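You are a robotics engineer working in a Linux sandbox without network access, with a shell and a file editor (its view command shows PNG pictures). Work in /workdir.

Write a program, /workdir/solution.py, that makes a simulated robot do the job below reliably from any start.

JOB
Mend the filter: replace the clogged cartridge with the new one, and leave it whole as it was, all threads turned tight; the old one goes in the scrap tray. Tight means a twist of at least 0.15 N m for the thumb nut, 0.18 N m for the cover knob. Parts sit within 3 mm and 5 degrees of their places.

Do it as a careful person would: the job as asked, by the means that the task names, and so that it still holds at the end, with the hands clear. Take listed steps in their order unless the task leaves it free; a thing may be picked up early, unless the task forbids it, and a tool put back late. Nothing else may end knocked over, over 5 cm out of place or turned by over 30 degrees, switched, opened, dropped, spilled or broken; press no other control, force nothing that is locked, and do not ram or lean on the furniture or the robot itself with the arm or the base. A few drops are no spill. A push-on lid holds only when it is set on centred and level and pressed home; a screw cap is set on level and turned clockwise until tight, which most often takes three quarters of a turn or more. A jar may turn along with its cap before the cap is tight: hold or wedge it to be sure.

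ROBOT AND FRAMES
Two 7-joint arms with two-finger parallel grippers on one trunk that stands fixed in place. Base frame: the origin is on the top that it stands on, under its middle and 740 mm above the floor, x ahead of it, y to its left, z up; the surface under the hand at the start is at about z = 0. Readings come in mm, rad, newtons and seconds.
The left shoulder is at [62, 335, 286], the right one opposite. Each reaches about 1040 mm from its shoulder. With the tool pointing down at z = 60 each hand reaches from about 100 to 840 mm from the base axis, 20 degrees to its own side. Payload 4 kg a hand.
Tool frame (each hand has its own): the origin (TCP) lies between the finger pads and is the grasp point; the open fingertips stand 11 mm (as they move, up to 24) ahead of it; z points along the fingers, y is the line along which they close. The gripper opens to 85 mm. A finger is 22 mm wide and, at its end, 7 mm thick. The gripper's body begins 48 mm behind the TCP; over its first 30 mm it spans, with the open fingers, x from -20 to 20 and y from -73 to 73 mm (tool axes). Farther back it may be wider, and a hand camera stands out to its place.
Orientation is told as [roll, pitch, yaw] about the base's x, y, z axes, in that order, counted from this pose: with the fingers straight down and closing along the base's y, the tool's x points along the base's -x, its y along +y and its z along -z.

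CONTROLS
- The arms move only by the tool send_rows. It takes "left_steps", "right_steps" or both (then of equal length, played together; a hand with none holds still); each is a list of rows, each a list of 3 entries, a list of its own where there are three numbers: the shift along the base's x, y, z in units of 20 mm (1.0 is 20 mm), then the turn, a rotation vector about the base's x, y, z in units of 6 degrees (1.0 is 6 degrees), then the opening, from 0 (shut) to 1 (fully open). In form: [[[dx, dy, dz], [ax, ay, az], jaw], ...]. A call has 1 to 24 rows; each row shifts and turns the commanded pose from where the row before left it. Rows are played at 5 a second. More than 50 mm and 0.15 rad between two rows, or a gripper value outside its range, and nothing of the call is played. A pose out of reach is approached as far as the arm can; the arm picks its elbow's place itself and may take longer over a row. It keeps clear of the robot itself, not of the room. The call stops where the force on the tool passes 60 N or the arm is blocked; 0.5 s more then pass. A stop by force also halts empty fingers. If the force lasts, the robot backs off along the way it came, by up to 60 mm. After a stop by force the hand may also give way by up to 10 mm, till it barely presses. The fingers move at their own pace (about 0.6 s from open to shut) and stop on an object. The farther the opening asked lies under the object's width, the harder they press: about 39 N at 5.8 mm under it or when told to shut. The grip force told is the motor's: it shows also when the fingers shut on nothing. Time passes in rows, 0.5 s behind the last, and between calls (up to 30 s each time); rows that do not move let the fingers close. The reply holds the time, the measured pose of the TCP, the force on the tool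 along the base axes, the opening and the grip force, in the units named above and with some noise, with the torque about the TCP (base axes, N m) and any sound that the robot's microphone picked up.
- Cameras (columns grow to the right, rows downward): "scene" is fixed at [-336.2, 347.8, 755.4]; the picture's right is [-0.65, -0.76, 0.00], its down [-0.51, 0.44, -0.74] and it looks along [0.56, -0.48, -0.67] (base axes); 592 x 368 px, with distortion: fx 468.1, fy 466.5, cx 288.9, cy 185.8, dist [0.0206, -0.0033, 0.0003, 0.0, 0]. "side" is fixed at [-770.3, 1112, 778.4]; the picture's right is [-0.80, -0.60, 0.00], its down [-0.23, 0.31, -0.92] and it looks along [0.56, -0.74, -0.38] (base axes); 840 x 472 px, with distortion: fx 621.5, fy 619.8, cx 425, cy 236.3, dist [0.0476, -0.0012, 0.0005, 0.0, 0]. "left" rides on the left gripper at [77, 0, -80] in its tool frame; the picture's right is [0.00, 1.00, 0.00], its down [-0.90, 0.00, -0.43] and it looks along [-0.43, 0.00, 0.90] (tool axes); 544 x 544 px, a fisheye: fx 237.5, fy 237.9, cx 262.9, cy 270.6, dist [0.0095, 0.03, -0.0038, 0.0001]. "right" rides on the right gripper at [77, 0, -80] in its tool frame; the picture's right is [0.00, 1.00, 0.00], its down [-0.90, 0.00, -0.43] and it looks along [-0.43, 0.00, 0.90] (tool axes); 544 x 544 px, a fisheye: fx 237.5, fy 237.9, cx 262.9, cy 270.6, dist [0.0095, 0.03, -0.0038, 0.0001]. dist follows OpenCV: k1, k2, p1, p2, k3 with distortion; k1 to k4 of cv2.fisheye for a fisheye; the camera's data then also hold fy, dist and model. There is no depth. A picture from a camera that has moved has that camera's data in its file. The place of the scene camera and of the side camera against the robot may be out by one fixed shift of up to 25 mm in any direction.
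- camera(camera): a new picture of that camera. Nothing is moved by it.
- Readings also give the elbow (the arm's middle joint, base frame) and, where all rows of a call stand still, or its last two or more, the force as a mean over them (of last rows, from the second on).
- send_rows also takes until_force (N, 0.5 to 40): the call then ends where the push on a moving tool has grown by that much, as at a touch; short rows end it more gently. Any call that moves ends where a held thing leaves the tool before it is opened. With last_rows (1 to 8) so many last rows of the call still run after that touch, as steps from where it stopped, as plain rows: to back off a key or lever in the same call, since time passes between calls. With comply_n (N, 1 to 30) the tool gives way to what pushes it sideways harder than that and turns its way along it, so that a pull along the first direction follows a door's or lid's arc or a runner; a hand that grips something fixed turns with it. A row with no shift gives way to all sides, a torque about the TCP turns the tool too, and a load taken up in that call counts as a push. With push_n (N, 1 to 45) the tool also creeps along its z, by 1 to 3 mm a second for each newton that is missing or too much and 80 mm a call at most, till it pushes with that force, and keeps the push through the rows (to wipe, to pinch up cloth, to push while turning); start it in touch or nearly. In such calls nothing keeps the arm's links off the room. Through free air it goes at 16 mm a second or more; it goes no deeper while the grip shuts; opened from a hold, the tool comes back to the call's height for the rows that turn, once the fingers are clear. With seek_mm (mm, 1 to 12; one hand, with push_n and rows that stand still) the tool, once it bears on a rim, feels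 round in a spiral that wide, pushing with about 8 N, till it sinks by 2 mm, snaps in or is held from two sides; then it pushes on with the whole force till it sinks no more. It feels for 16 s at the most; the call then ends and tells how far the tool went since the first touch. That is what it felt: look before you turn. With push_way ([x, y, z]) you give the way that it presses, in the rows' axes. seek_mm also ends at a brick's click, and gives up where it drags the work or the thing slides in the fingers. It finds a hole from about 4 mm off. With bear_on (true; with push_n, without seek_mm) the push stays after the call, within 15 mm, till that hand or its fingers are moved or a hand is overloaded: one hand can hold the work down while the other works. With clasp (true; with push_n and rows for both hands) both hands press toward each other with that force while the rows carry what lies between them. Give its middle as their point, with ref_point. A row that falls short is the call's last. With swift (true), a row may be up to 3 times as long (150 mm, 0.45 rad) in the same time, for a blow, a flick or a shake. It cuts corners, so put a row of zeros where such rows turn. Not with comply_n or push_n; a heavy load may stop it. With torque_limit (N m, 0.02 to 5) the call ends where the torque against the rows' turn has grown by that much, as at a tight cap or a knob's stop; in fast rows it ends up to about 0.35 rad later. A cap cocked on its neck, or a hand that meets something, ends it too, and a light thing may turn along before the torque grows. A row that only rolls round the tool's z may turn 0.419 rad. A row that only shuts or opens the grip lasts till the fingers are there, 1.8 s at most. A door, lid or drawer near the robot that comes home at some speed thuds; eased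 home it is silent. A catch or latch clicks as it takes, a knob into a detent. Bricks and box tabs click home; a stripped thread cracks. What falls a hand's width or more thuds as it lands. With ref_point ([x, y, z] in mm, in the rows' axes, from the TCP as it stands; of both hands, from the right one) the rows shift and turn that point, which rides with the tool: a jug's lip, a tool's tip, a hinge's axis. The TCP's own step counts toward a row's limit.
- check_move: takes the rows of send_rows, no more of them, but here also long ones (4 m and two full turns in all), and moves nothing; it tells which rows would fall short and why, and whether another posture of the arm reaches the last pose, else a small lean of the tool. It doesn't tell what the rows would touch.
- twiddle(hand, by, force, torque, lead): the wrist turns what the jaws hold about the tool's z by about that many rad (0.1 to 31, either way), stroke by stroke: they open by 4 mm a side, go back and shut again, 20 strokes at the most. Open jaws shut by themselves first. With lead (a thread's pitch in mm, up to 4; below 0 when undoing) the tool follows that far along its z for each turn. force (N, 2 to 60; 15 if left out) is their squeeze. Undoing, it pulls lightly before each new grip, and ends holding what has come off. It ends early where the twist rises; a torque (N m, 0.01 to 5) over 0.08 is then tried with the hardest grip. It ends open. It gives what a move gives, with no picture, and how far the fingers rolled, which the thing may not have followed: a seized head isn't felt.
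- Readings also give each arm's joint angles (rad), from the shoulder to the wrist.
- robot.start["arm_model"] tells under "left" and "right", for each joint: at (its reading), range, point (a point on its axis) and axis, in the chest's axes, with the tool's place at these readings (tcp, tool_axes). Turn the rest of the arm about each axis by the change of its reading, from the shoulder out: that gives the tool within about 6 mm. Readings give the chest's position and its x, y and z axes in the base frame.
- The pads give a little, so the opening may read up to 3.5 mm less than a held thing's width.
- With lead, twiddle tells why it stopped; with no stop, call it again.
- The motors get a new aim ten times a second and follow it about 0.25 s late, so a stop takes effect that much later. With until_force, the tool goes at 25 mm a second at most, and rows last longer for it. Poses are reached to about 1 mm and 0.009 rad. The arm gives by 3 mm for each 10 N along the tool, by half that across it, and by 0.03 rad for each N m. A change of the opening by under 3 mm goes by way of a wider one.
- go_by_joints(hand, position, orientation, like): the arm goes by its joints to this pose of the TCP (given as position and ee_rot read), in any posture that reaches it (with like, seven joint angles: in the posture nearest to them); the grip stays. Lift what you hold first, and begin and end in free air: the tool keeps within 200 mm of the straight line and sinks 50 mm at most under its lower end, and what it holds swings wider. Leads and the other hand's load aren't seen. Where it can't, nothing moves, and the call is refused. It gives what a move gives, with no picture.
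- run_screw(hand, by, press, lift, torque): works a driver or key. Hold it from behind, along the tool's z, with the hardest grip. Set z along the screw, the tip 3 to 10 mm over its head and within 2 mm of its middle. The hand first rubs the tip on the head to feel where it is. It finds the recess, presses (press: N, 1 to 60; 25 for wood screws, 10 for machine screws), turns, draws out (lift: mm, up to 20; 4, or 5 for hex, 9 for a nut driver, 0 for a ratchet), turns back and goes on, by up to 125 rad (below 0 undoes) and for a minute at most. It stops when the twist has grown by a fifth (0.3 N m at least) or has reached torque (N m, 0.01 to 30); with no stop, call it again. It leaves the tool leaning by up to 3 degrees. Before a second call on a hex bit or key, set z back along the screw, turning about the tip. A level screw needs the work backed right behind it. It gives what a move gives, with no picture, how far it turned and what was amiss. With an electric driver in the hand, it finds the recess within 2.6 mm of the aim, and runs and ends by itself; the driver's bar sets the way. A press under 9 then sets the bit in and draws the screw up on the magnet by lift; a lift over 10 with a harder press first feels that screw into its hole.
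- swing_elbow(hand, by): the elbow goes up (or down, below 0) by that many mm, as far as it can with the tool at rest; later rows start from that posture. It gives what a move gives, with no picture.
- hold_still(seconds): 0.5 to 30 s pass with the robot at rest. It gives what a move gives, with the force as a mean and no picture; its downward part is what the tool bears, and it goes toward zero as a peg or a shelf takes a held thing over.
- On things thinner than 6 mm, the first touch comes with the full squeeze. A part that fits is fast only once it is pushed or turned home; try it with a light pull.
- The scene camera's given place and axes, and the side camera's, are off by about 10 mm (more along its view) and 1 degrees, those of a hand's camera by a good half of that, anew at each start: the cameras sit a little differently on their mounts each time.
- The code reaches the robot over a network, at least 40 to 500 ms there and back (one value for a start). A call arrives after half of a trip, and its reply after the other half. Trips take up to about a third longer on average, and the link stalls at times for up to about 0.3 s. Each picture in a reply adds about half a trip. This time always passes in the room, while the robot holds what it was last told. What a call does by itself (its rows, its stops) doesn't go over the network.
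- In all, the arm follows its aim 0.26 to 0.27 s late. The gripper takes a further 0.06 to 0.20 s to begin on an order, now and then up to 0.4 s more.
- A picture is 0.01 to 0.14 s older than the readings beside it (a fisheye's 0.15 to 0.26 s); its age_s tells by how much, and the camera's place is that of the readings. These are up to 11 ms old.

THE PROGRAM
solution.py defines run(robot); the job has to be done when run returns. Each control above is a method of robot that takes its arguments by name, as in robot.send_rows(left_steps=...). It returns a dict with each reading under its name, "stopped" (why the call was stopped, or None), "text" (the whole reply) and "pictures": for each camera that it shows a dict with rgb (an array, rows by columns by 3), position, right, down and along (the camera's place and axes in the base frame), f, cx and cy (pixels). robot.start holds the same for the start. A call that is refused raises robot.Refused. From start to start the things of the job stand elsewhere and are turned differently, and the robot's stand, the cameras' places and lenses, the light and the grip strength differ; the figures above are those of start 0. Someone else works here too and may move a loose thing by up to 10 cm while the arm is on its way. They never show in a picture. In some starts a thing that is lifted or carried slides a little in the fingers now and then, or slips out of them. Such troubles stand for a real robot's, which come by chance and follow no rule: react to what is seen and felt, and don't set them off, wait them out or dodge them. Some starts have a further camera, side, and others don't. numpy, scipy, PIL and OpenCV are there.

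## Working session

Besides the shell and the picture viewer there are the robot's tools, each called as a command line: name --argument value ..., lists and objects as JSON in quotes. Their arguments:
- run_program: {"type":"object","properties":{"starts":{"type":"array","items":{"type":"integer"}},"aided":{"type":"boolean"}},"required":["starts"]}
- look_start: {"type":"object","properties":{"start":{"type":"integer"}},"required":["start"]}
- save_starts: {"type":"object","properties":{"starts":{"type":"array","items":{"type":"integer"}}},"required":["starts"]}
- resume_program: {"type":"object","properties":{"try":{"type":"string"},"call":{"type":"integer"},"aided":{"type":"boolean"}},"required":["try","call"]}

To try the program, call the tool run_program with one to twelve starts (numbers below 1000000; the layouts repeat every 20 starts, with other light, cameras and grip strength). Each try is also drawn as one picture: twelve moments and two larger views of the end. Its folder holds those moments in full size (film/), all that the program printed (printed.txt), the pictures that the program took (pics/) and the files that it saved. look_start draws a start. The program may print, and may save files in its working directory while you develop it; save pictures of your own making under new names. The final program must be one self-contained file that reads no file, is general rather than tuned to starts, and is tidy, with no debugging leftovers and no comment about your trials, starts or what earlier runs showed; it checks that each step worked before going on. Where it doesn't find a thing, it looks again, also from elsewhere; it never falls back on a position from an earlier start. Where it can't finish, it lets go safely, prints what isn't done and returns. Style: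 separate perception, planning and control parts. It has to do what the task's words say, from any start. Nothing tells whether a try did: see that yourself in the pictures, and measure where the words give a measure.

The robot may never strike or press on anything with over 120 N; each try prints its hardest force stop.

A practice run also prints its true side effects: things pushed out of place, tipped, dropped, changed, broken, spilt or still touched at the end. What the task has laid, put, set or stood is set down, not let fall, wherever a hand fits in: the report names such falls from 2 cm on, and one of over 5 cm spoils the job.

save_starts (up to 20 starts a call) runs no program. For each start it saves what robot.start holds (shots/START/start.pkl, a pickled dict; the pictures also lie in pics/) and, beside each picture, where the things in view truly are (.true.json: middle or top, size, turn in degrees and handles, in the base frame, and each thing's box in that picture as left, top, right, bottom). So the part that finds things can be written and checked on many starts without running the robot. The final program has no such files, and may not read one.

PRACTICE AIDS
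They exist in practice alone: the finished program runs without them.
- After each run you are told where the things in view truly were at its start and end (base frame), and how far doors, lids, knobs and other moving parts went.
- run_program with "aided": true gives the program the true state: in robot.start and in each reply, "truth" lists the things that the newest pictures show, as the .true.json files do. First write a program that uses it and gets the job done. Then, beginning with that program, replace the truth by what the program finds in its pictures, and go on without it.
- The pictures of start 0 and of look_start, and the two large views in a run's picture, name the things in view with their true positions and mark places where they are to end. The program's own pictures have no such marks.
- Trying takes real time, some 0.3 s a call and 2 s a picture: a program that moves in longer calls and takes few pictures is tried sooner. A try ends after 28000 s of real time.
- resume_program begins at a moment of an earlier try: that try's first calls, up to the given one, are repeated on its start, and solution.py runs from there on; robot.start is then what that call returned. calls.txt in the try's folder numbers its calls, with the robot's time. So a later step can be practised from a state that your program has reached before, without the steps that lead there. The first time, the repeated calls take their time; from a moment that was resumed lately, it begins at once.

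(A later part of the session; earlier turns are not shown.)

View /workdir/v/a.png

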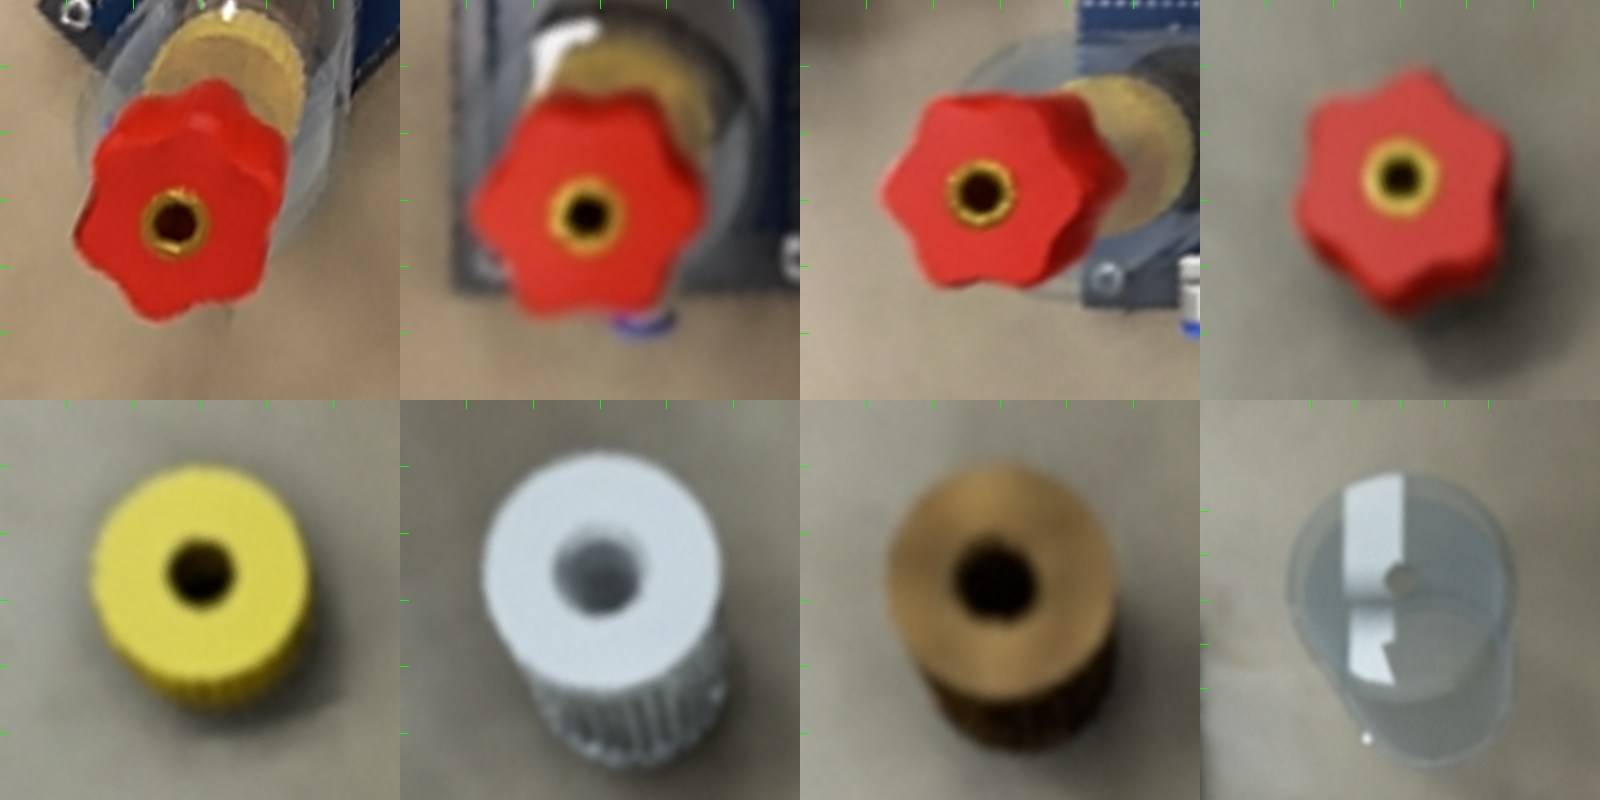

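```bash
cd /workdir && ls && cat base.py
```

```text
base.py
calfit.py
cam.py
crop.py
mont.py
pics
runs
shots
solution.py
start0
summ.py
v
import numpy as np, cv2, pickle, time
from scipy.spatial.transform import Rotation as Rot
R0=np.diag([-1.,1.,-1.])
def rot_of(rpy): return Rot.from_euler('xyz',rpy).as_matrix()@R0
def rpy_of(R): return Rot.from_matrix(R@R0.T).as_euler('xyz')
def down(yaw): return rot_of([0,0,yaw])
class Arm:
    def __init__(s,robot,side):
        s.robot=robot;s.side=side;s.r=robot.start;s.jaw=min(1,robot.start[side+'_width']/85)
    @property
    def p(s): return np.array(s.r[s.side+'_position'],float)
    @property
    def R(s): return rot_of(s.r[s.side+'_ee_rot'])
    @property
    def q(s): return np.array(s.r[s.side+'_joint angles'])
    def show(s,tag='',q=False):
        r=s.r;d=s.side
        f=lambda v:' '.join('%g'%x for x in v)
        print(tag,'t=%.0f'%r['clock'],f(r[d+'_position']),'|',f(r[d+'_ee_rot']),'F',f(r.get(d+'_mean force',r[d+'_wrist_force'])),'Tz',r[d+'_torque'][2],'w',r[d+'_width'],r[d+'_finger_force'],('q '+f(np.round(s.q,2))) if q else '',r['stopped'] or '')
        if 'out of reach' in r['text']: extra(r);raise Exception('reach')
    def rows(s,rows,**k):
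        s.r=s.robot.send_rows(**{s.side+'_steps':rows},**k);return s.r
    def move(s,p=None,R=None,jaw=None,step=40,astep=0.14,**k):
        p=s.p if p is None else np.array(p,float);R=s.R if R is None else R
        if jaw is not None:s.jaw=jaw
        d=p-s.p;a=Rot.from_matrix(R@s.R.T).as_rotvec()
        n=int(max(1,np.ceil(np.linalg.norm(d)/step),np.ceil(np.linalg.norm(a)/astep)))
        row=[list(map(float,d/n/20)),list(map(float,a/n/np.radians(6))),float(s.jaw)]
        while n>0:
            m=min(n,24);n-=m
            s.rows([row]*m,**k)
            if s.r['stopped']:break
        return s.r
    def pic(s,name=None,cam=None):
        cam=cam or s.side
        r=s.robot.camera(camera=cam)
        P=dict(r['pictures'][cam])
        if s.side+'_position' in r: s.r=r
        P['tcp']=s.p;P['R']=s.R;P['truth']=r.get('truth')
        if name: pickle.dump(P,open(name+'.pkl','wb'))
        return P
def axrot(a,t):
    K=np.array([[0,-a[2],a[1]],[a[2],0,-a[0]],[-a[1],a[0],0]])
    return np.eye(3)+np.sin(t)*K+(1-np.cos(t))*K@K
class Kin:
    def __init__(s,start,side):
        m=start['arm_model'][side];c=np.array(start['chest position'])
        s.at=np.array(m['at']);s.rng=np.array(m['range']);s.pt=np.array(m['point'])+c
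        s.ax=np.array(m['axis']);s.ax/=np.linalg.norm(s.ax,axis=1)[:,None]
        s.tcp=np.array(m['tcp'])+c;s.R=np.array(m['tool_axes']).T
    def fk(s,q):
        R=np.eye(3);t=np.zeros(3);P=[];A=[]
        for i in range(7):
            P.append(R@s.pt[i]+t);A.append(R@s.ax[i])
            r=axrot(s.ax[i],q[i]-s.at[i]);t=t+R@(s.pt[i]-r@s.pt[i]);R=R@r
        return R@s.tcp+t,R@s.R,np.array(P),np.array(A)
    def ik(s,p,R,q,n=60):
        q=np.array(q,float)
        for _ in range(n):
            t,r,P,A=s.fk(q)
            e=np.r_[(p-t)/300,Rot.from_matrix(R@r.T).as_rotvec()]
            if np.abs(e).max()<1e-4:break
            J=np.r_[np.cross(A,t-P).T/300,A.T]
            d=J.T@np.linalg.solve(J@J.T+1e-3*np.eye(6),e)
            q=np.clip(q+d*min(1,0.5/np.abs(d).max()),s.rng[:,0],s.rng[:,1])
        return q,np.abs(e).max()
def natural(K,p,R):
    sg=K.ax[0][2]
    d=p[:2]-K.pt[0][:2]
    q=np.array([sg*np.arctan2(d[1],d[0]),0.3,0,2.0,0,0.9,0])
    best=None
    for q7 in (0,2,-2):
        q[6]=q7;r,e=K.ik(p,R,q)
        if e<1e-3 and (best is None or np.abs(r[[2,4]]).sum()<np.abs(best[[2,4]]).sum()):best=r
    return best
def goj(A,p,R):
    K=Kin(A.robot.start,A.side);p=np.array(p,float)
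    q=natural(K,p,R);pass
    A.r=A.robot.go_by_joints(hand=A.side,position=list(map(float,p)),orientation=list(map(float,rpy_of(R))),like=list(map(float,q)));A.show('goj',1)
def truth(r,*names):
    for t in r.get('truth') or []:
        if t['name'] in names: print('   TRUE',t['name'],t.get('centre'),t['yaw'],t.get('tilt'),t.get('foot_top_z'))
def extra(r):
    print('   TXT',[l for l in r['text'].split('\n') if not l.startswith(('left_','right_','chest','clock'))])
def roll(A,ang,dz=0,rate=0.41,**k):
    n=int(np.ceil(abs(ang)/rate));z=A.R[:,2]
    A.rows([[[0,0,dz/n/20],list(map(float,z*ang/n/np.radians(6))),A.jaw]]*n,**k)
def grip(A,j):
    A.jaw=j;A.rows([[[0,0,0],[0,0,0],j]])
def fine(A,p,R,n=2):
    for i in range(n):A.move(p,R)

def still(A,n=3):
    A.rows([[[0,0,0],[0,0,0],A.jaw]]*n)
def nudge(A,d,n=2):
    A.rows([[[x/20 for x in d],[0,0,0],A.jaw]]+[[[0,0,0],[0,0,0],A.jaw]]*n)
Z3=[0,0,0]
def yaw_of(A): return rpy_of(A.R)[2]
def go(A,p,yaw,jaw=None,step=40,settle=1,**k):
    p=np.array(p,float)
    if jaw is not None:A.jaw=jaw
    d=p-A.p;a=Rot.from_matrix(down(yaw)@A.R.T).as_rotvec()
    n=int(max(1,np.ceil(np.linalg.norm(d)/step),np.ceil(np.linalg.norm(a)/0.14)))
    rows=[[list(map(float,d/n/20)),list(map(float,a/n/np.radians(6))),float(A.jaw)]]*n+[[Z3,Z3,A.jaw]]*settle
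    while rows:
        A.rows(rows[:24],**k);rows=rows[24:]
        if A.r['stopped']:A.show('stopped');return
    if np.linalg.norm(A.p-p)>5:A.show('short',1);extra(A.r);raise Exception('short')
def rollrows(ang,d,jaw):
    n=int(np.ceil(abs(ang)/0.415))
    return [[[float(x)/n/20 for x in d],[0,0,float(-ang/n/np.radians(6))],jaw]]*n
def level(A,p,jaw):
    a=Rot.from_matrix(down(yaw_of(A))@A.R.T).as_rotvec()
    return [[list(map(float,(np.array(p)-A.p)/20)),list(map(float,a/np.radians(6))),jaw]]
def tr(A,*n): 
    truth(A.robot.camera(camera=A.side),*n)
```

```bash
cd /workdir && cat cam.py calfit.py mont.py crop.py summ.py; python3 summ.py; ls runs; ls shots/0 shots/0/pics; cat shots/0/pics/*right*.true.json
```

```text
import numpy as np,cv2
def project(P,X):
    X=np.asarray(X,float)-P['position'];x,y,z=X@P['right'],X@P['down'],X@P['along'];k=P['dist']
    if P['model']=='fisheye':
        r=np.hypot(x,y);t=np.arctan2(r,z);t2=t*t;s=t*(1+t2*(k[0]+t2*(k[1]+t2*(k[2]+t2*k[3]))))/np.maximum(r,1e-9)
    else:
        r2=(x*x+y*y)/z/z;s=(1+k[0]*r2+k[1]*r2*r2)/z
    return np.stack([P['cx']+P['f']*x*s,P['cy']+P['fy']*y*s],-1)
import pickle,cv2,numpy as np
from cam import project
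from mont import mont
def ortho(P,c,z,half=30,res=0.15):
    g=np.arange(-half,half,res);xs,ys=np.meshgrid(g,-g)
    uv=project(P,np.stack([c[0]+xs,c[1]+ys,z+0*xs],-1)).astype(np.float32)
    im=cv2.remap(np.ascontiguousarray(P['rgb'][...,::-1]),uv[...,0],uv[...,1],cv2.INTER_CUBIC)
    for v in range(-20,21,10):
        k=int((v+half)/res);cv2.line(im,(k,0),(k,8),(0,255,0),1);cv2.line(im,(0,k),(8,k),(0,255,0),1)
    return im
L=lambda r,n:pickle.load(open(f'runs/{r}/{n}.pkl','rb'))
if __name__=='__main__':
  ims=[ortho(L('013_start7','cal3'),(226,170),119),ortho(L('013_start8','cal0'),(190,30),119),ortho(L('013_start5','cal2'),(190,-70),119),ortho(L('007_start0','k0'),(310,-127),22),
   ortho(L('008_start0','n0'),(260,-189),12),ortho(L('008_start0','w0'),(152,-200),32),ortho(L('008_start0','o1'),(302,60),32),ortho(L('007_start0','c3'),(311,-32),61,45,0.225)]
  cv2.imwrite('v/a.png',mont(ims,4))
import cv2,numpy as np,sys
def mont(ims,cols,scale=1.0):
    ims=[cv2.resize(i,None,fx=scale,fy=scale,interpolation=cv2.INTER_CUBIC if scale>1 else cv2.INTER_AREA) if scale!=1 else i for i in ims]
    h=max(i.shape[0] for i in ims);w=max(i.shape[1] for i in ims)
    rows=(len(ims)+cols-1)//cols
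    M=np.zeros((rows*h,cols*w,3),np.uint8)
    for k,i in enumerate(ims):
        M[(k//cols)*h:(k//cols)*h+i.shape[0],(k%cols)*w:(k%cols)*w+i.shape[1]]=i
    return M
if __name__=='__main__':
    out,cols,scale=sys.argv[1],int(sys.argv[2]),float(sys.argv[3])
    cv2.imwrite(out,mont([cv2.imread(f) for f in sys.argv[4:]],cols,scale))
import cv2,numpy as np,pickle,sys
from mont import mont
# usage: crop.py run cols scale x0 y0 size names...
run=sys.argv[1];cols=int(sys.argv[2]);sc=float(sys.argv[3]);x0,y0,n=map(int,sys.argv[4:7])
ims=[]
for nm in sys.argv[7:]:
    im=cv2.imread(f'runs/{run}/pics/{nm}.png') if nm[0].isdigit() else pickle.load(open(f'runs/{run}/{nm}.pkl','rb'))['rgb'][...,::-1]
    im=cv2.resize(np.ascontiguousarray(im[y0:y0+n,x0:x0+n]),None,fx=sc,fy=sc,interpolation=cv2.INTER_CUBIC)
    cv2.putText(im,nm,(4,16),0,0.55,(0,255,255),1);ims.append(im)
cv2.imwrite('v/a.png',mont(ims,cols))
import json,glob,pickle,numpy as np
for s in range(20):
    T={}
    for f in glob.glob(f'shots/{s}/pics/*.true.json'):
        for t in json.load(open(f))['things']: T[t['name']]=t
    d=pickle.load(open(f'shots/{s}/start.pkl','rb'))
    print('==',s,list(d['pictures']),'L',d['left_position'],d['left_ee_rot'],'R',d['right_position'],d['right_ee_rot'],d['chest position'], 'scene',d['pictures']['scene']['position'])
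    for n,t in sorted(T.items()):
        print('   ',n,t.get('centre',t.get('top')),t['size'],t['yaw'],t.get('foot_top_z'))
== 0 ['scene', 'right', 'left', 'side'] L [451.8, 85.7, 338.9] [0.0, 0.0, 0.0] R [369.5, -273.6, 330.0] [0.0, 0.0, 0.0] [0.1, 0.1, 285.7] scene [-336.2  347.8  755.4]
    clogged cartridge [190.0, -70.0, 58.0] [34.0, 34.0, 32.0] -90.0 [42.0, 74.0]
    cover knob [190.0, -70.0, 108.0] [29.0, 34.0, 22.0] -90.0 [97.0, 119.0]
    filter cover [190.0, -70.0, 67.0] [52.0, 52.0, 61.0] -90.0 [36.0, 97.0]
    filter leaflet [554.0, -140.0, 133.0] [420.0, 193.0, 265.0] -83.0 [0.0, 265.0]
    new cartridge [152.0, -200.0, 16.0] [34.0, 34.0, 32.0] -1.0 [0.0, 32.0]
    thumb nut [190.0, -70.0, 80.0] [32.0, 32.0, 12.0] -90.0 [74.0, 86.0]
    vac scrap [134.0, 162.0, 4.0] [124.0, 94.0] -69.0 None
== 1 ['scene', 'right', 'left', 'side'] L [393.7, 563.4, 373.3] [0.0, 0.0, 0.0] R [374.9, 32.2, 314.5] [0.0, 0.0, 0.0] [-0.1, 0.0, 285.7] scene [-241.8  147.3  794.4]
    clogged cartridge [297.0, 240.0, 58.0] [34.0, 34.0, 32.0] -135.0 [42.0, 74.0]
    cover knob [297.0, 240.0, 108.0] [29.0, 34.0, 22.0] -135.0 [97.0, 119.0]
    filter cover [297.0, 240.0, 67.0] [52.0, 52.0, 61.0] -135.0 [36.0, 97.0]
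    filter leaflet [407.0, 31.0, 133.0] [420.0, 193.0, 265.0] -126.0 [0.0, 265.0]
    new cartridge [252.0, 336.0, 16.0] [34.0, 34.0, 32.0] -116.0 [0.0, 32.0]
    scrap tray [373.0, 387.0, 18.0] [130.0, 100.0, 35.0] -107.0 [0.0, 35.0]
    thumb nut [297.0, 240.0, 80.0] [32.0, 32.0, 12.0] -135.0 [74.0, 86.0]
    vac scrap [373.0, 387.0, 4.0] [124.0, 94.0] -107.0 None
== 2 ['scene', 'right', 'left', 'side'] L [372.6, 504.2, 340.6] [0.0, 0.0, 0.0] R [374.4, 34.0, 273.8] [0.0, 0.0, -0.002] [-0.0, 0.2, 285.9] scene [ -59.3 -244.   692.8]
    clogged cartridge [240.0, 130.0, 58.0] [34.0, 34.0, 32.0] -90.0 [42.0, 74.0]
    cover knob [240.0, 130.0, 108.0] [29.0, 34.0, 22.0] -90.0 [97.0, 119.0]
    filter cover [240.0, 130.0, 67.0] [52.0, 52.0, 61.0] -90.0 [36.0, 97.0]
    filter leaflet [608.0, 141.0, 133.0] [420.0, 193.0, 265.0] -102.0 [0.0, 265.0]
    new cartridge [323.0, 60.0, 16.0] [34.0, 34.0, 32.0] -177.0 [0.0, 32.0]
    scrap tray [287.0, 388.0, 18.0] [130.0, 100.0, 35.0] -104.0 [0.0, 35.0]
    thread sealant tin [655.0, 590.0, 38.0] [68.0, 68.0, 75.0] -76.0 [0.0, 75.0]
    thumb nut [240.0, 130.0, 80.0] [32.0, 32.0, 12.0] -90.0 [74.0, 86.0]
    vac scrap [287.0, 388.0, 4.0] [124.0, 94.0] -104.0 None
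== 3 ['scene', 'right', 'left', 'side'] L [457.4, -45.4, 370.2] [0.0, 0.0, 0.0] R [349.6, -520.5, 346.9] [0.002, -0.003, 0.0] [-0.0, 0.1, 285.8] scene [-99.9 348.1 730.1]
    clogged cartridge [240.0, -220.0, 58.0] [34.0, 34.0, 32.0] -90.0 [42.0, 74.0]
    cover knob [240.0, -220.0, 108.0] [29.0, 34.0, 22.0] -90.0 [97.0, 119.0]
    filter cover [240.0, -220.0, 67.0] [52.0, 52.0, 61.0] -90.0 [36.0, 97.0]
    filter leaflet [597.0, -278.0, 133.0] [420.0, 193.0, 265.0] -78.0 [0.0, 265.0]
    new cartridge [127.0, -183.0, 16.0] [34.0, 34.0, 32.0] -140.0 [0.0, 32.0]
    thumb nut [240.0, -220.0, 80.0] [32.0, 32.0, 12.0] -90.0 [74.0, 86.0]
    vac scrap [137.0, -2.0, 4.0] [124.0, 94.0] -100.0 None
== 4 ['scene', 'right', 'left', 'side'] L [374.9, 438.6, 317.8] [0.0, 0.0, 0.0] R [375.0, 30.9, 338.4] [0.0, 0.0, 0.0] [-0.2, -0.1, 285.9] scene [737.6 805.4 669.4]
    clogged cartridge [297.0, 240.0, 58.0] [34.0, 34.0, 32.0] -135.0 [42.0, 74.0]
    cover knob [297.0, 240.0, 108.0] [29.0, 34.0, 22.0] -135.0 [97.0, 119.0]
    filter cover [297.0, 240.0, 67.0] [52.0, 52.0, 61.0] -135.0 [36.0, 97.0]
    filter leaflet [539.0, 102.0, 133.0] [420.0, 193.0, 265.0] -155.0 [0.0, 265.0]
    new cartridge [124.0, 190.0, 16.0] [34.0, 34.0, 32.0] 108.0 [0.0, 32.0]
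    scrap tray [391.0, 473.0, 18.0] [130.0, 100.0, 35.0] -127.0 [0.0, 35.0]
    thumb nut [297.0, 240.0, 80.0] [32.0, 32.0, 12.0] -135.0 [74.0, 86.0]
    vac scrap [391.0, 473.0, 4.0] [124.0, 94.0] -127.0 None
== 5 ['scene', 'right', 'left', 'side'] L [458.9, 27.3, 402.0] [0.0, 0.0, 0.0] R [357.2, -289.4, 392.7] [0.0, 0.0, 0.0] [0.0, -0.0, 285.5] scene [-521.1 -735.1  880.5]
    clogged cartridge [190.0, -70.0, 58.0] [34.0, 34.0, 32.0] -90.0 [42.0, 74.0]
    cover knob [190.0, -70.0, 108.0] [29.0, 34.0, 22.0] -90.0 [97.0, 119.0]
    filter cover [190.0, -70.0, 67.0] [52.0, 52.0, 61.0] -90.0 [36.0, 97.0]
    filter leaflet [551.0, -196.0, 133.0] [420.0, 193.0, 265.0] -101.0 [0.0, 265.0]
    new cartridge [81.0, -201.0, 16.0] [34.0, 34.0, 32.0] 129.0 [0.0, 32.0]
    thumb nut [190.0, -70.0, 80.0] [32.0, 32.0, 12.0] -90.0 [74.0, 86.0]
    vac scrap [261.0, 150.0, 4.0] [124.0, 94.0] -55.0 None
== 6 ['scene', 'right', 'left', 'side'] L [380.9, 535.0, 369.6] [0.0, 0.0, 0.0] R [369.1, 73.1, 313.0] [0.0, 0.0, 0.0] [0.1, 0.1, 285.8] scene [-312.3  200.4  810. ]
    clogged cartridge [297.0, 240.0, 58.0] [34.0, 34.0, 32.0] -135.0 [42.0, 74.0]
    cover knob [297.0, 240.0, 108.0] [29.0, 34.0, 22.0] -135.0 [97.0, 119.0]
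    filter cover [297.0, 240.0, 67.0] [52.0, 52.0, 61.0] -135.0 [36.0, 97.0]
    filter leaflet [367.0, 36.0, 133.0] [420.0, 193.0, 265.0] -130.0 [0.0, 265.0]
    new cartridge [77.0, 215.0, 16.0] [34.0, 34.0, 32.0] -95.0 [0.0, 32.0]
    scrap tray [509.0, 373.0, 18.0] [130.0, 100.0, 35.0] -158.0 [0.0, 35.0]
    thumb nut [297.0, 240.0, 80.0] [32.0, 32.0, 12.0] -135.0 [74.0, 86.0]
    vac scrap [509.0, 373.0, 4.0] [124.0, 94.0] -158.0 None
== 7 ['scene', 'right', 'left', 'side'] L [313.1, 444.4, 400.3] [0.0, 0.0, 0.0] R [369.9, 67.4, 348.1] [0.0, 0.0, 0.0] [0.1, -0.0, 285.9] scene [-1015.2   194.5  1243.3]
    clogged cartridge [226.0, 170.0, 58.0] [34.0, 34.0, 32.0] -135.0 [42.0, 74.0]
    cover knob [226.0, 170.0, 108.0] [29.0, 34.0, 22.0] -135.0 [97.0, 119.0]
    filter cover [226.0, 170.0, 67.0] [52.0, 52.0, 61.0] -135.0 [36.0, 97.0]
    filter leaflet [435.0, -104.0, 133.0] [420.0, 193.0, 265.0] -145.0 [0.0, 265.0]
    new cartridge [-4.0, 267.0, 16.0] [34.0, 34.0, 32.0] 165.0 [0.0, 32.0]
    scrap tray [362.0, 274.0, 18.0] [130.0, 100.0, 35.0] -105.0 [0.0, 35.0]
    thumb nut [226.0, 170.0, 80.0] [32.0, 32.0, 12.0] -135.0 [74.0, 86.0]
    vac scrap [362.0, 274.0, 4.0] [124.0, 94.0] -105.0 None
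== 8 ['scene', 'right', 'left', 'side'] L [449.7, 436.8, 383.4] [0.002, 0.0, 0.0] R [373.0, -49.5, 321.7] [0.0, 0.0, -0.002] [0.1, -0.1, 285.8] scene [-445.1 -400.8 1129.6]
    clogged cartridge [190.0, 30.0, 58.0] [34.0, 34.0, 32.0] -90.0 [42.0, 74.0]
    cover knob [190.0, 30.0, 108.0] [29.0, 34.0, 22.0] -90.0 [97.0, 119.0]
    filter cover [190.0, 30.0, 67.0] [52.0, 52.0, 61.0] -90.0 [36.0, 97.0]
    filter leaflet [545.0, -45.0, 133.0] [420.0, 193.0, 265.0] -108.0 [0.0, 265.0]
    new cartridge [32.0, -86.0, 16.0] [34.0, 34.0, 32.0] 107.0 [0.0, 32.0]
    thread sealant tin [605.0, 490.0, 38.0] [68.0, 68.0, 75.0] -76.0 [0.0, 75.0]
    thumb nut [190.0, 30.0, 80.0] [32.0, 32.0, 12.0] -90.0 [74.0, 86.0]
    vac scrap [251.0, 268.0, 4.0] [124.0, 94.0] -95.0 None
== 9 ['scene', 'right', 'left', 'side'] L [376.1, 539.7, 387.1] [0.0, 0.0, 0.0] R [373.4, 47.2, 353.2] [0.002, 0.002, -0.002] [0.1, 0.0, 285.9] scene [-471.4  597.1  666.9]
    clogged cartridge [140.0, 130.0, 58.0] [34.0, 34.0, 32.0] -90.0 [42.0, 74.0]
    cover knob [140.0, 130.0, 108.0] [29.0, 34.0, 22.0] -90.0 [97.0, 119.0]
    filter cover [140.0, 130.0, 67.0] [52.0, 52.0, 61.0] -90.0 [36.0, 97.0]
    filter leaflet [462.0, 24.0, 133.0] [420.0, 193.0, 265.0] -75.0 [0.0, 265.0]
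    new cartridge [131.0, -133.0, 16.0] [34.0, 34.0, 32.0] -48.0 [0.0, 32.0]
    scrap tray [210.0, 371.0, 18.0] [130.0, 100.0, 35.0] -94.0 [0.0, 35.0]
    thread sealant tin [555.0, 590.0, 38.0] [68.0, 68.0, 75.0] -76.0 [0.0, 75.0]
    thumb nut [140.0, 130.0, 80.0] [32.0, 32.0, 12.0] -90.0 [74.0, 86.0]
    vac scrap [210.0, 371.0, 4.0] [124.0, 94.0] -94.0 None
== 10 ['scene', 'right', 'left', 'side'] L [437.3, 612.4, 296.8] [0.0, 0.0, 0.0] R [373.6, 45.2, 354.2] [0.002, 0.0, -0.002] [-0.0, -0.2, 285.7] scene [ 106.8 1021.4  638.1]
    clogged cartridge [190.0, 80.0, 58.0] [34.0, 34.0, 32.0] -90.0 [42.0, 74.0]
    cover knob [190.0, 80.0, 108.0] [29.0, 34.0, 22.0] -90.0 [97.0, 119.0]
    filter cover [190.0, 80.0, 67.0] [52.0, 52.0, 61.0] -90.0 [36.0, 97.0]
    filter leaflet [506.0, 145.0, 133.0] [420.0, 193.0, 265.0] -70.0 [0.0, 265.0]
    new cartridge [299.0, 73.0, 16.0] [34.0, 34.0, 32.0] 175.0 [0.0, 32.0]
    silicone grease tin [605.0, 910.0, 30.0] [82.0, 82.0, 60.0] -104.0 [0.0, 60.0]
    thread sealant tin [605.0, 540.0, 38.0] [68.0, 68.0, 75.0] -76.0 [0.0, 75.0]
    thumb nut [190.0, 80.0, 80.0] [32.0, 32.0, 12.0] -90.0 [74.0, 86.0]
    vac scrap [192.0, 317.0, 4.0] [124.0, 94.0] -74.0 None
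== 11 ['scene', 'right', 'left', 'side'] L [358.0, 492.7, 337.6] [0.0, 0.0, 0.0] R [374.6, 35.3, 320.5] [0.002, 0.0, 0.0] [-0.1, -0.1, 285.9] scene [-612.2   53.8  921.3]
    clogged cartridge [297.0, 240.0, 58.0] [34.0, 34.0, 32.0] -135.0 [42.0, 74.0]
    cover knob [297.0, 240.0, 108.0] [29.0, 34.0, 22.0] -135.0 [97.0, 119.0]
    filter cover [297.0, 240.0, 67.0] [52.0, 52.0, 61.0] -135.0 [36.0, 97.0]
    filter leaflet [459.0, -34.0, 133.0] [420.0, 193.0, 265.0] -124.0 [0.0, 265.0]
    new cartridge [222.0, 115.0, 16.0] [34.0, 34.0, 32.0] -136.0 [0.0, 32.0]
    scrap tray [444.0, 461.0, 18.0] [130.0, 100.0, 35.0] -114.0 [0.0, 35.0]
    thumb nut [297.0, 240.0, 80.0] [32.0, 32.0, 12.0] -135.0 [74.0, 86.0]
    vac scrap [444.0, 461.0, 4.0] [124.0, 94.0] -114.0 None
== 12 ['scene', 'right', 'left', 'side'] L [454.1, -72.4, 392.7] [0.0, 0.0, -0.002] R [440.5, -547.8, 362.0] [0.0, 0.0, 0.0] [-0.0, -0.1, 285.8] scene [  4.9 354.5 844.2]
    clogged cartridge [190.0, -170.0, 58.0] [34.0, 34.0, 32.0] -90.0 [42.0, 74.0]
    cover knob [190.0, -170.0, 108.0] [29.0, 34.0, 22.0] -90.0 [97.0, 119.0]
    filter cover [190.0, -170.0, 67.0] [52.0, 52.0, 61.0] -90.0 [36.0, 97.0]
    filter leaflet [529.0, -306.0, 133.0] [420.0, 193.0, 265.0] -98.0 [0.0, 265.0]
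    new cartridge [267.0, -226.0, 16.0] [34.0, 34.0, 32.0] 36.0 [0.0, 32.0]
    thumb nut [190.0, -170.0, 80.0] [32.0, 32.0, 12.0] -90.0 [74.0, 86.0]
    vac scrap [188.0, 78.0, 4.0] [124.0, 94.0] -69.0 None
== 13 ['scene', 'right', 'left', 'side'] L [398.1, 433.6, 308.9] [0.0, 0.0, 0.0] R [375.4, 23.7, 274.0] [0.0, 0.0, 0.0] [-0.0, 0.1, 285.9] scene [-233.6  103.3  699.3]
    clogged cartridge [297.0, 240.0, 58.0] [34.0, 34.0, 32.0] -135.0 [42.0, 74.0]
    cover knob [297.0, 240.0, 108.0] [29.0, 34.0, 22.0] -135.0 [97.0, 119.0]
    filter cover [297.0, 240.0, 67.0] [52.0, 52.0, 61.0] -135.0 [36.0, 97.0]
    filter leaflet [454.0, 100.0, 133.0] [420.0, 193.0, 265.0] -128.0 [0.0, 265.0]
    new cartridge [172.0, 233.0, 16.0] [34.0, 34.0, 32.0] 28.0 [0.0, 32.0]
    scrap tray [336.0, 453.0, 18.0] [130.0, 100.0, 35.0] -135.0 [0.0, 35.0]
    thumb nut [297.0, 240.0, 80.0] [32.0, 32.0, 12.0] -135.0 [74.0, 86.0]
    vac scrap [336.0, 453.0, 4.0] [124.0, 94.0] -135.0 None
== 14 ['scene', 'right', 'left', 'side'] L [398.3, 370.1, 318.5] [0.0, -0.002, -0.002] R [458.2, -40.7, 363.2] [0.001, -0.002, -0.002] [-0.1, -0.0, 285.8] scene [ 34.  733.4 637.5]
    clogged cartridge [240.0, 80.0, 58.0] [34.0, 34.0, 32.0] -90.0 [42.0, 74.0]
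    cover knob [240.0, 80.0, 108.0] [29.0, 34.0, 22.0] -90.0 [97.0, 119.0]
    filter cover [240.0, 80.0, 67.0] [52.0, 52.0, 61.0] -90.0 [36.0, 97.0]
    filter leaflet [494.0, 56.0, 133.0] [420.0, 193.0, 265.0] -94.0 [0.0, 265.0]
    new cartridge [212.0, -187.0, 16.0] [34.0, 34.0, 32.0] -38.0 [0.0, 32.0]
    scrap tray [296.0, 310.0, 18.0] [130.0, 100.0, 35.0] -79.0 [0.0, 35.0]
    thread sealant tin [655.0, 540.0, 38.0] [68.0, 68.0, 75.0] -76.0 [0.0, 75.0]
    thumb nut [240.0, 80.0, 80.0] [32.0, 32.0, 12.0] -90.0 [74.0, 86.0]
    vac scrap [296.0, 310.0, 4.0] [124.0, 94.0] -79.0 None
== 15 ['scene', 'right', 'left', 'side'] L [366.8, 508.5, 321.7] [0.0, 0.0, 0.0] R [372.6, 52.5, 273.9] [0.0, 0.0, 0.0] [-0.0, 0.1, 285.9] scene [-379.   118.7  727.6]
    clogged cartridge [297.0, 240.0, 58.0] [34.0, 34.0, 32.0] -135.0 [42.0, 74.0]
    cover knob [297.0, 240.0, 108.0] [29.0, 34.0, 22.0] -135.0 [97.0, 119.0]
    filter cover [297.0, 240.0, 67.0] [52.0, 52.0, 61.0] -135.0 [36.0, 97.0]
    filter leaflet [539.0, 18.0, 133.0] [420.0, 193.0, 265.0] -128.0 [0.0, 265.0]
    new cartridge [31.0, 103.0, 16.0] [34.0, 34.0, 32.0] -90.0 [0.0, 32.0]
    scrap tray [379.0, 433.0, 18.0] [130.0, 100.0, 35.0] -169.0 [0.0, 35.0]
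    thumb nut [297.0, 240.0, 80.0] [32.0, 32.0, 12.0] -135.0 [74.0, 86.0]
    vac scrap [379.0, 433.0, 4.0] [124.0, 94.0] -169.0 None
== 16 ['scene', 'right', 'left', 'side'] L [540.0, -61.0, 328.8] [0.0, 0.0, 0.0] R [401.2, -585.0, 367.8] [0.0, 0.0, 0.0] [-0.2, 0.1, 285.9] scene [-662.4 -250.6  918.4]
    clogged cartridge [255.0, -198.0, 58.0] [34.0, 34.0, 32.0] -45.0 [42.0, 74.0]
    cover knob [255.0, -198.0, 108.0] [29.0, 34.0, 22.0] -45.0 [97.0, 119.0]
    filter cover [255.0, -198.0, 67.0] [52.0, 52.0, 61.0] -45.0 [36.0, 97.0]
    filter leaflet [523.0, -93.0, 133.0] [420.0, 193.0, 265.0] -44.0 [0.0, 265.0]
    new cartridge [358.0, -156.0, 16.0] [34.0, 34.0, 32.0] -94.0 [0.0, 32.0]
    thumb nut [255.0, -198.0, 80.0] [32.0, 32.0, 12.0] -45.0 [74.0, 86.0]
    vac scrap [151.0, 50.0, 4.0] [124.0, 94.0] -59.0 None
== 17 ['scene', 'right', 'left', 'side'] L [382.3, 470.0, 360.5] [0.0, 0.0, 0.0] R [373.0, 46.4, 320.5] [0.0, -0.002, 0.0] [0.1, -0.1, 285.8] scene [-1000.    241.2  1116. ]
    clogged cartridge [297.0, 240.0, 58.0] [34.0, 34.0, 32.0] -135.0 [42.0, 74.0]
    cover knob [297.0, 240.0, 108.0] [29.0, 34.0, 22.0] -135.0 [97.0, 119.0]
    filter cover [297.0, 240.0, 67.0] [52.0, 52.0, 61.0] -135.0 [36.0, 97.0]
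    filter leaflet [455.0, 97.0, 133.0] [420.0, 193.0, 265.0] -137.0 [0.0, 265.0]
    new cartridge [37.0, 140.0, 16.0] [34.0, 34.0, 32.0] 32.0 [0.0, 32.0]
    scrap tray [412.0, 478.0, 18.0] [130.0, 100.0, 35.0] -110.0 [0.0, 35.0]
    thumb nut [297.0, 240.0, 80.0] [32.0, 32.0, 12.0] -135.0 [74.0, 86.0]
    vac scrap [412.0, 478.0, 4.0] [124.0, 94.0] -110.0 None
== 18 ['scene', 'right', 'left', 'side'] L [368.0, 78.1, 387.8] [0.0, 0.0, 0.0] R [353.2, -294.2, 392.3] [0.0, 0.0, 0.0] [0.1, -0.0, 285.6] scene [-171.7 -362.6  824.5]
    clogged cartridge [190.0, -70.0, 58.0] [34.0, 34.0, 32.0] -90.0 [42.0, 74.0]
    cover knob [190.0, -70.0, 108.0] [29.0, 34.0, 22.0] -90.0 [97.0, 119.0]
    filter cover [190.0, -70.0, 67.0] [52.0, 52.0, 61.0] -90.0 [36.0, 97.0]
    filter leaflet [506.0, 32.0, 133.0] [420.0, 193.0, 265.0] -99.0 [0.0, 265.0]
    new cartridge [178.0, -211.0, 16.0] [34.0, 34.0, 32.0] -22.0 [0.0, 32.0]
    scrap tray [197.0, 160.0, 18.0] [130.0, 100.0, 35.0] -124.0 [0.0, 35.0]
    thumb nut [190.0, -70.0, 80.0] [32.0, 32.0, 12.0] -90.0 [74.0, 86.0]
    vac scrap [197.0, 160.0, 4.0] [124.0, 94.0] -124.0 None
== 19 ['scene', 'right', 'left', 'side'] L [413.4, 452.9, 302.6] [-0.004, -0.002, 0.0] R [374.1, 39.6, 344.5] [0.002, 0.0, 0.0] [-0.1, 0.2, 285.8] scene [414.5 849.3 628.8]
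    clogged cartridge [297.0, 240.0, 58.0] [34.0, 34.0, 32.0] -135.0 [42.0, 74.0]
    cover knob [297.0, 240.0, 108.0] [29.0, 34.0, 22.0] -135.0 [97.0, 119.0]
    filter cover [297.0, 240.0, 67.0] [52.0, 52.0, 61.0] -135.0 [36.0, 97.0]
    filter leaflet [391.0, -22.0, 133.0] [420.0, 193.0, 265.0] -144.0 [0.0, 265.0]
    new cartridge [245.0, 90.0, 16.0] [34.0, 34.0, 32.0] -106.0 [0.0, 32.0]
    scrap tray [418.0, 328.0, 18.0] [130.0, 100.0, 35.0] -142.0 [0.0, 35.0]
    thumb nut [297.0, 240.0, 80.0] [32.0, 32.0, 12.0] -135.0 [74.0, 86.0]
    vac scrap [418.0, 328.0, 4.0] [124.0, 94.0] -142.0 None
002_start0
003_start0
004_start0
005_start0
006_start0
007_start0
008_start0
009_start0
010_start0
011_start0
012_start0
013_start5
013_start6
013_start7
013_start8
shots/0:
pics
start.pkl

shots/0/pics:
000_left.json
000_left.png
000_left.true.json
000_right.json
000_right.png
000_right.true.json
000_scene.json
000_scene.png
000_scene.true.json
000_side.json
000_side.png
000_side.true.json
{"time_s": 0.0, "things": [{"name": "new cartridge", "centre": [152.0, -200.0, 16.0], "size": [34.0, 34.0, 32.0], "yaw": -1.0, "tilt": 0, "foot_top_z": [0.0, 32.0], "box": [297, 64, 327, 92]}, {"name": "filter cover", "centre": [190.0, -70.0, 67.0], "size": [52.0, 52.0, 61.0], "yaw": -90.0, "tilt": 0, "foot_top_z": [36.0, 97.0], "box": [370, 75, 435, 136]}, {"name": "thumb nut", "centre": [190.0, -70.0, 80.0], "size": [32.0, 32.0, 12.0], "yaw": -90.0, "tilt": 0, "foot_top_z": [74.0, 86.0], "box": [393, 89, 419, 118]}, {"name": "cover knob", "centre": [190.0, -70.0, 108.0], "size": [29.0, 34.0, 22.0], "yaw": -90.0, "tilt": 0, "foot_top_z": [97.0, 119.0], "box": [403, 81, 439, 119]}, {"name": "clogged cartridge", "centre": [190.0, -70.0, 58.0], "size": [34.0, 34.0, 32.0], "yaw": -90.0, "tilt":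 0, "foot_top_z": [42.0, 74.0], "box": [381, 89, 414, 123]}, {"name": "vac scrap", "top": [134.0, 162.0, 4.0], "size": [124.0, 94.0], "yaw": -69.0}, {"name": "filter leaflet", "centre": [554.0, -140.0, 133.0], "size": [420.0, 193.0, 265.0], "yaw": -83.0, "tilt": 0, "foot_top_z": [0.0, 265.0], "box": [200, 246, 488, 447]}]}
```

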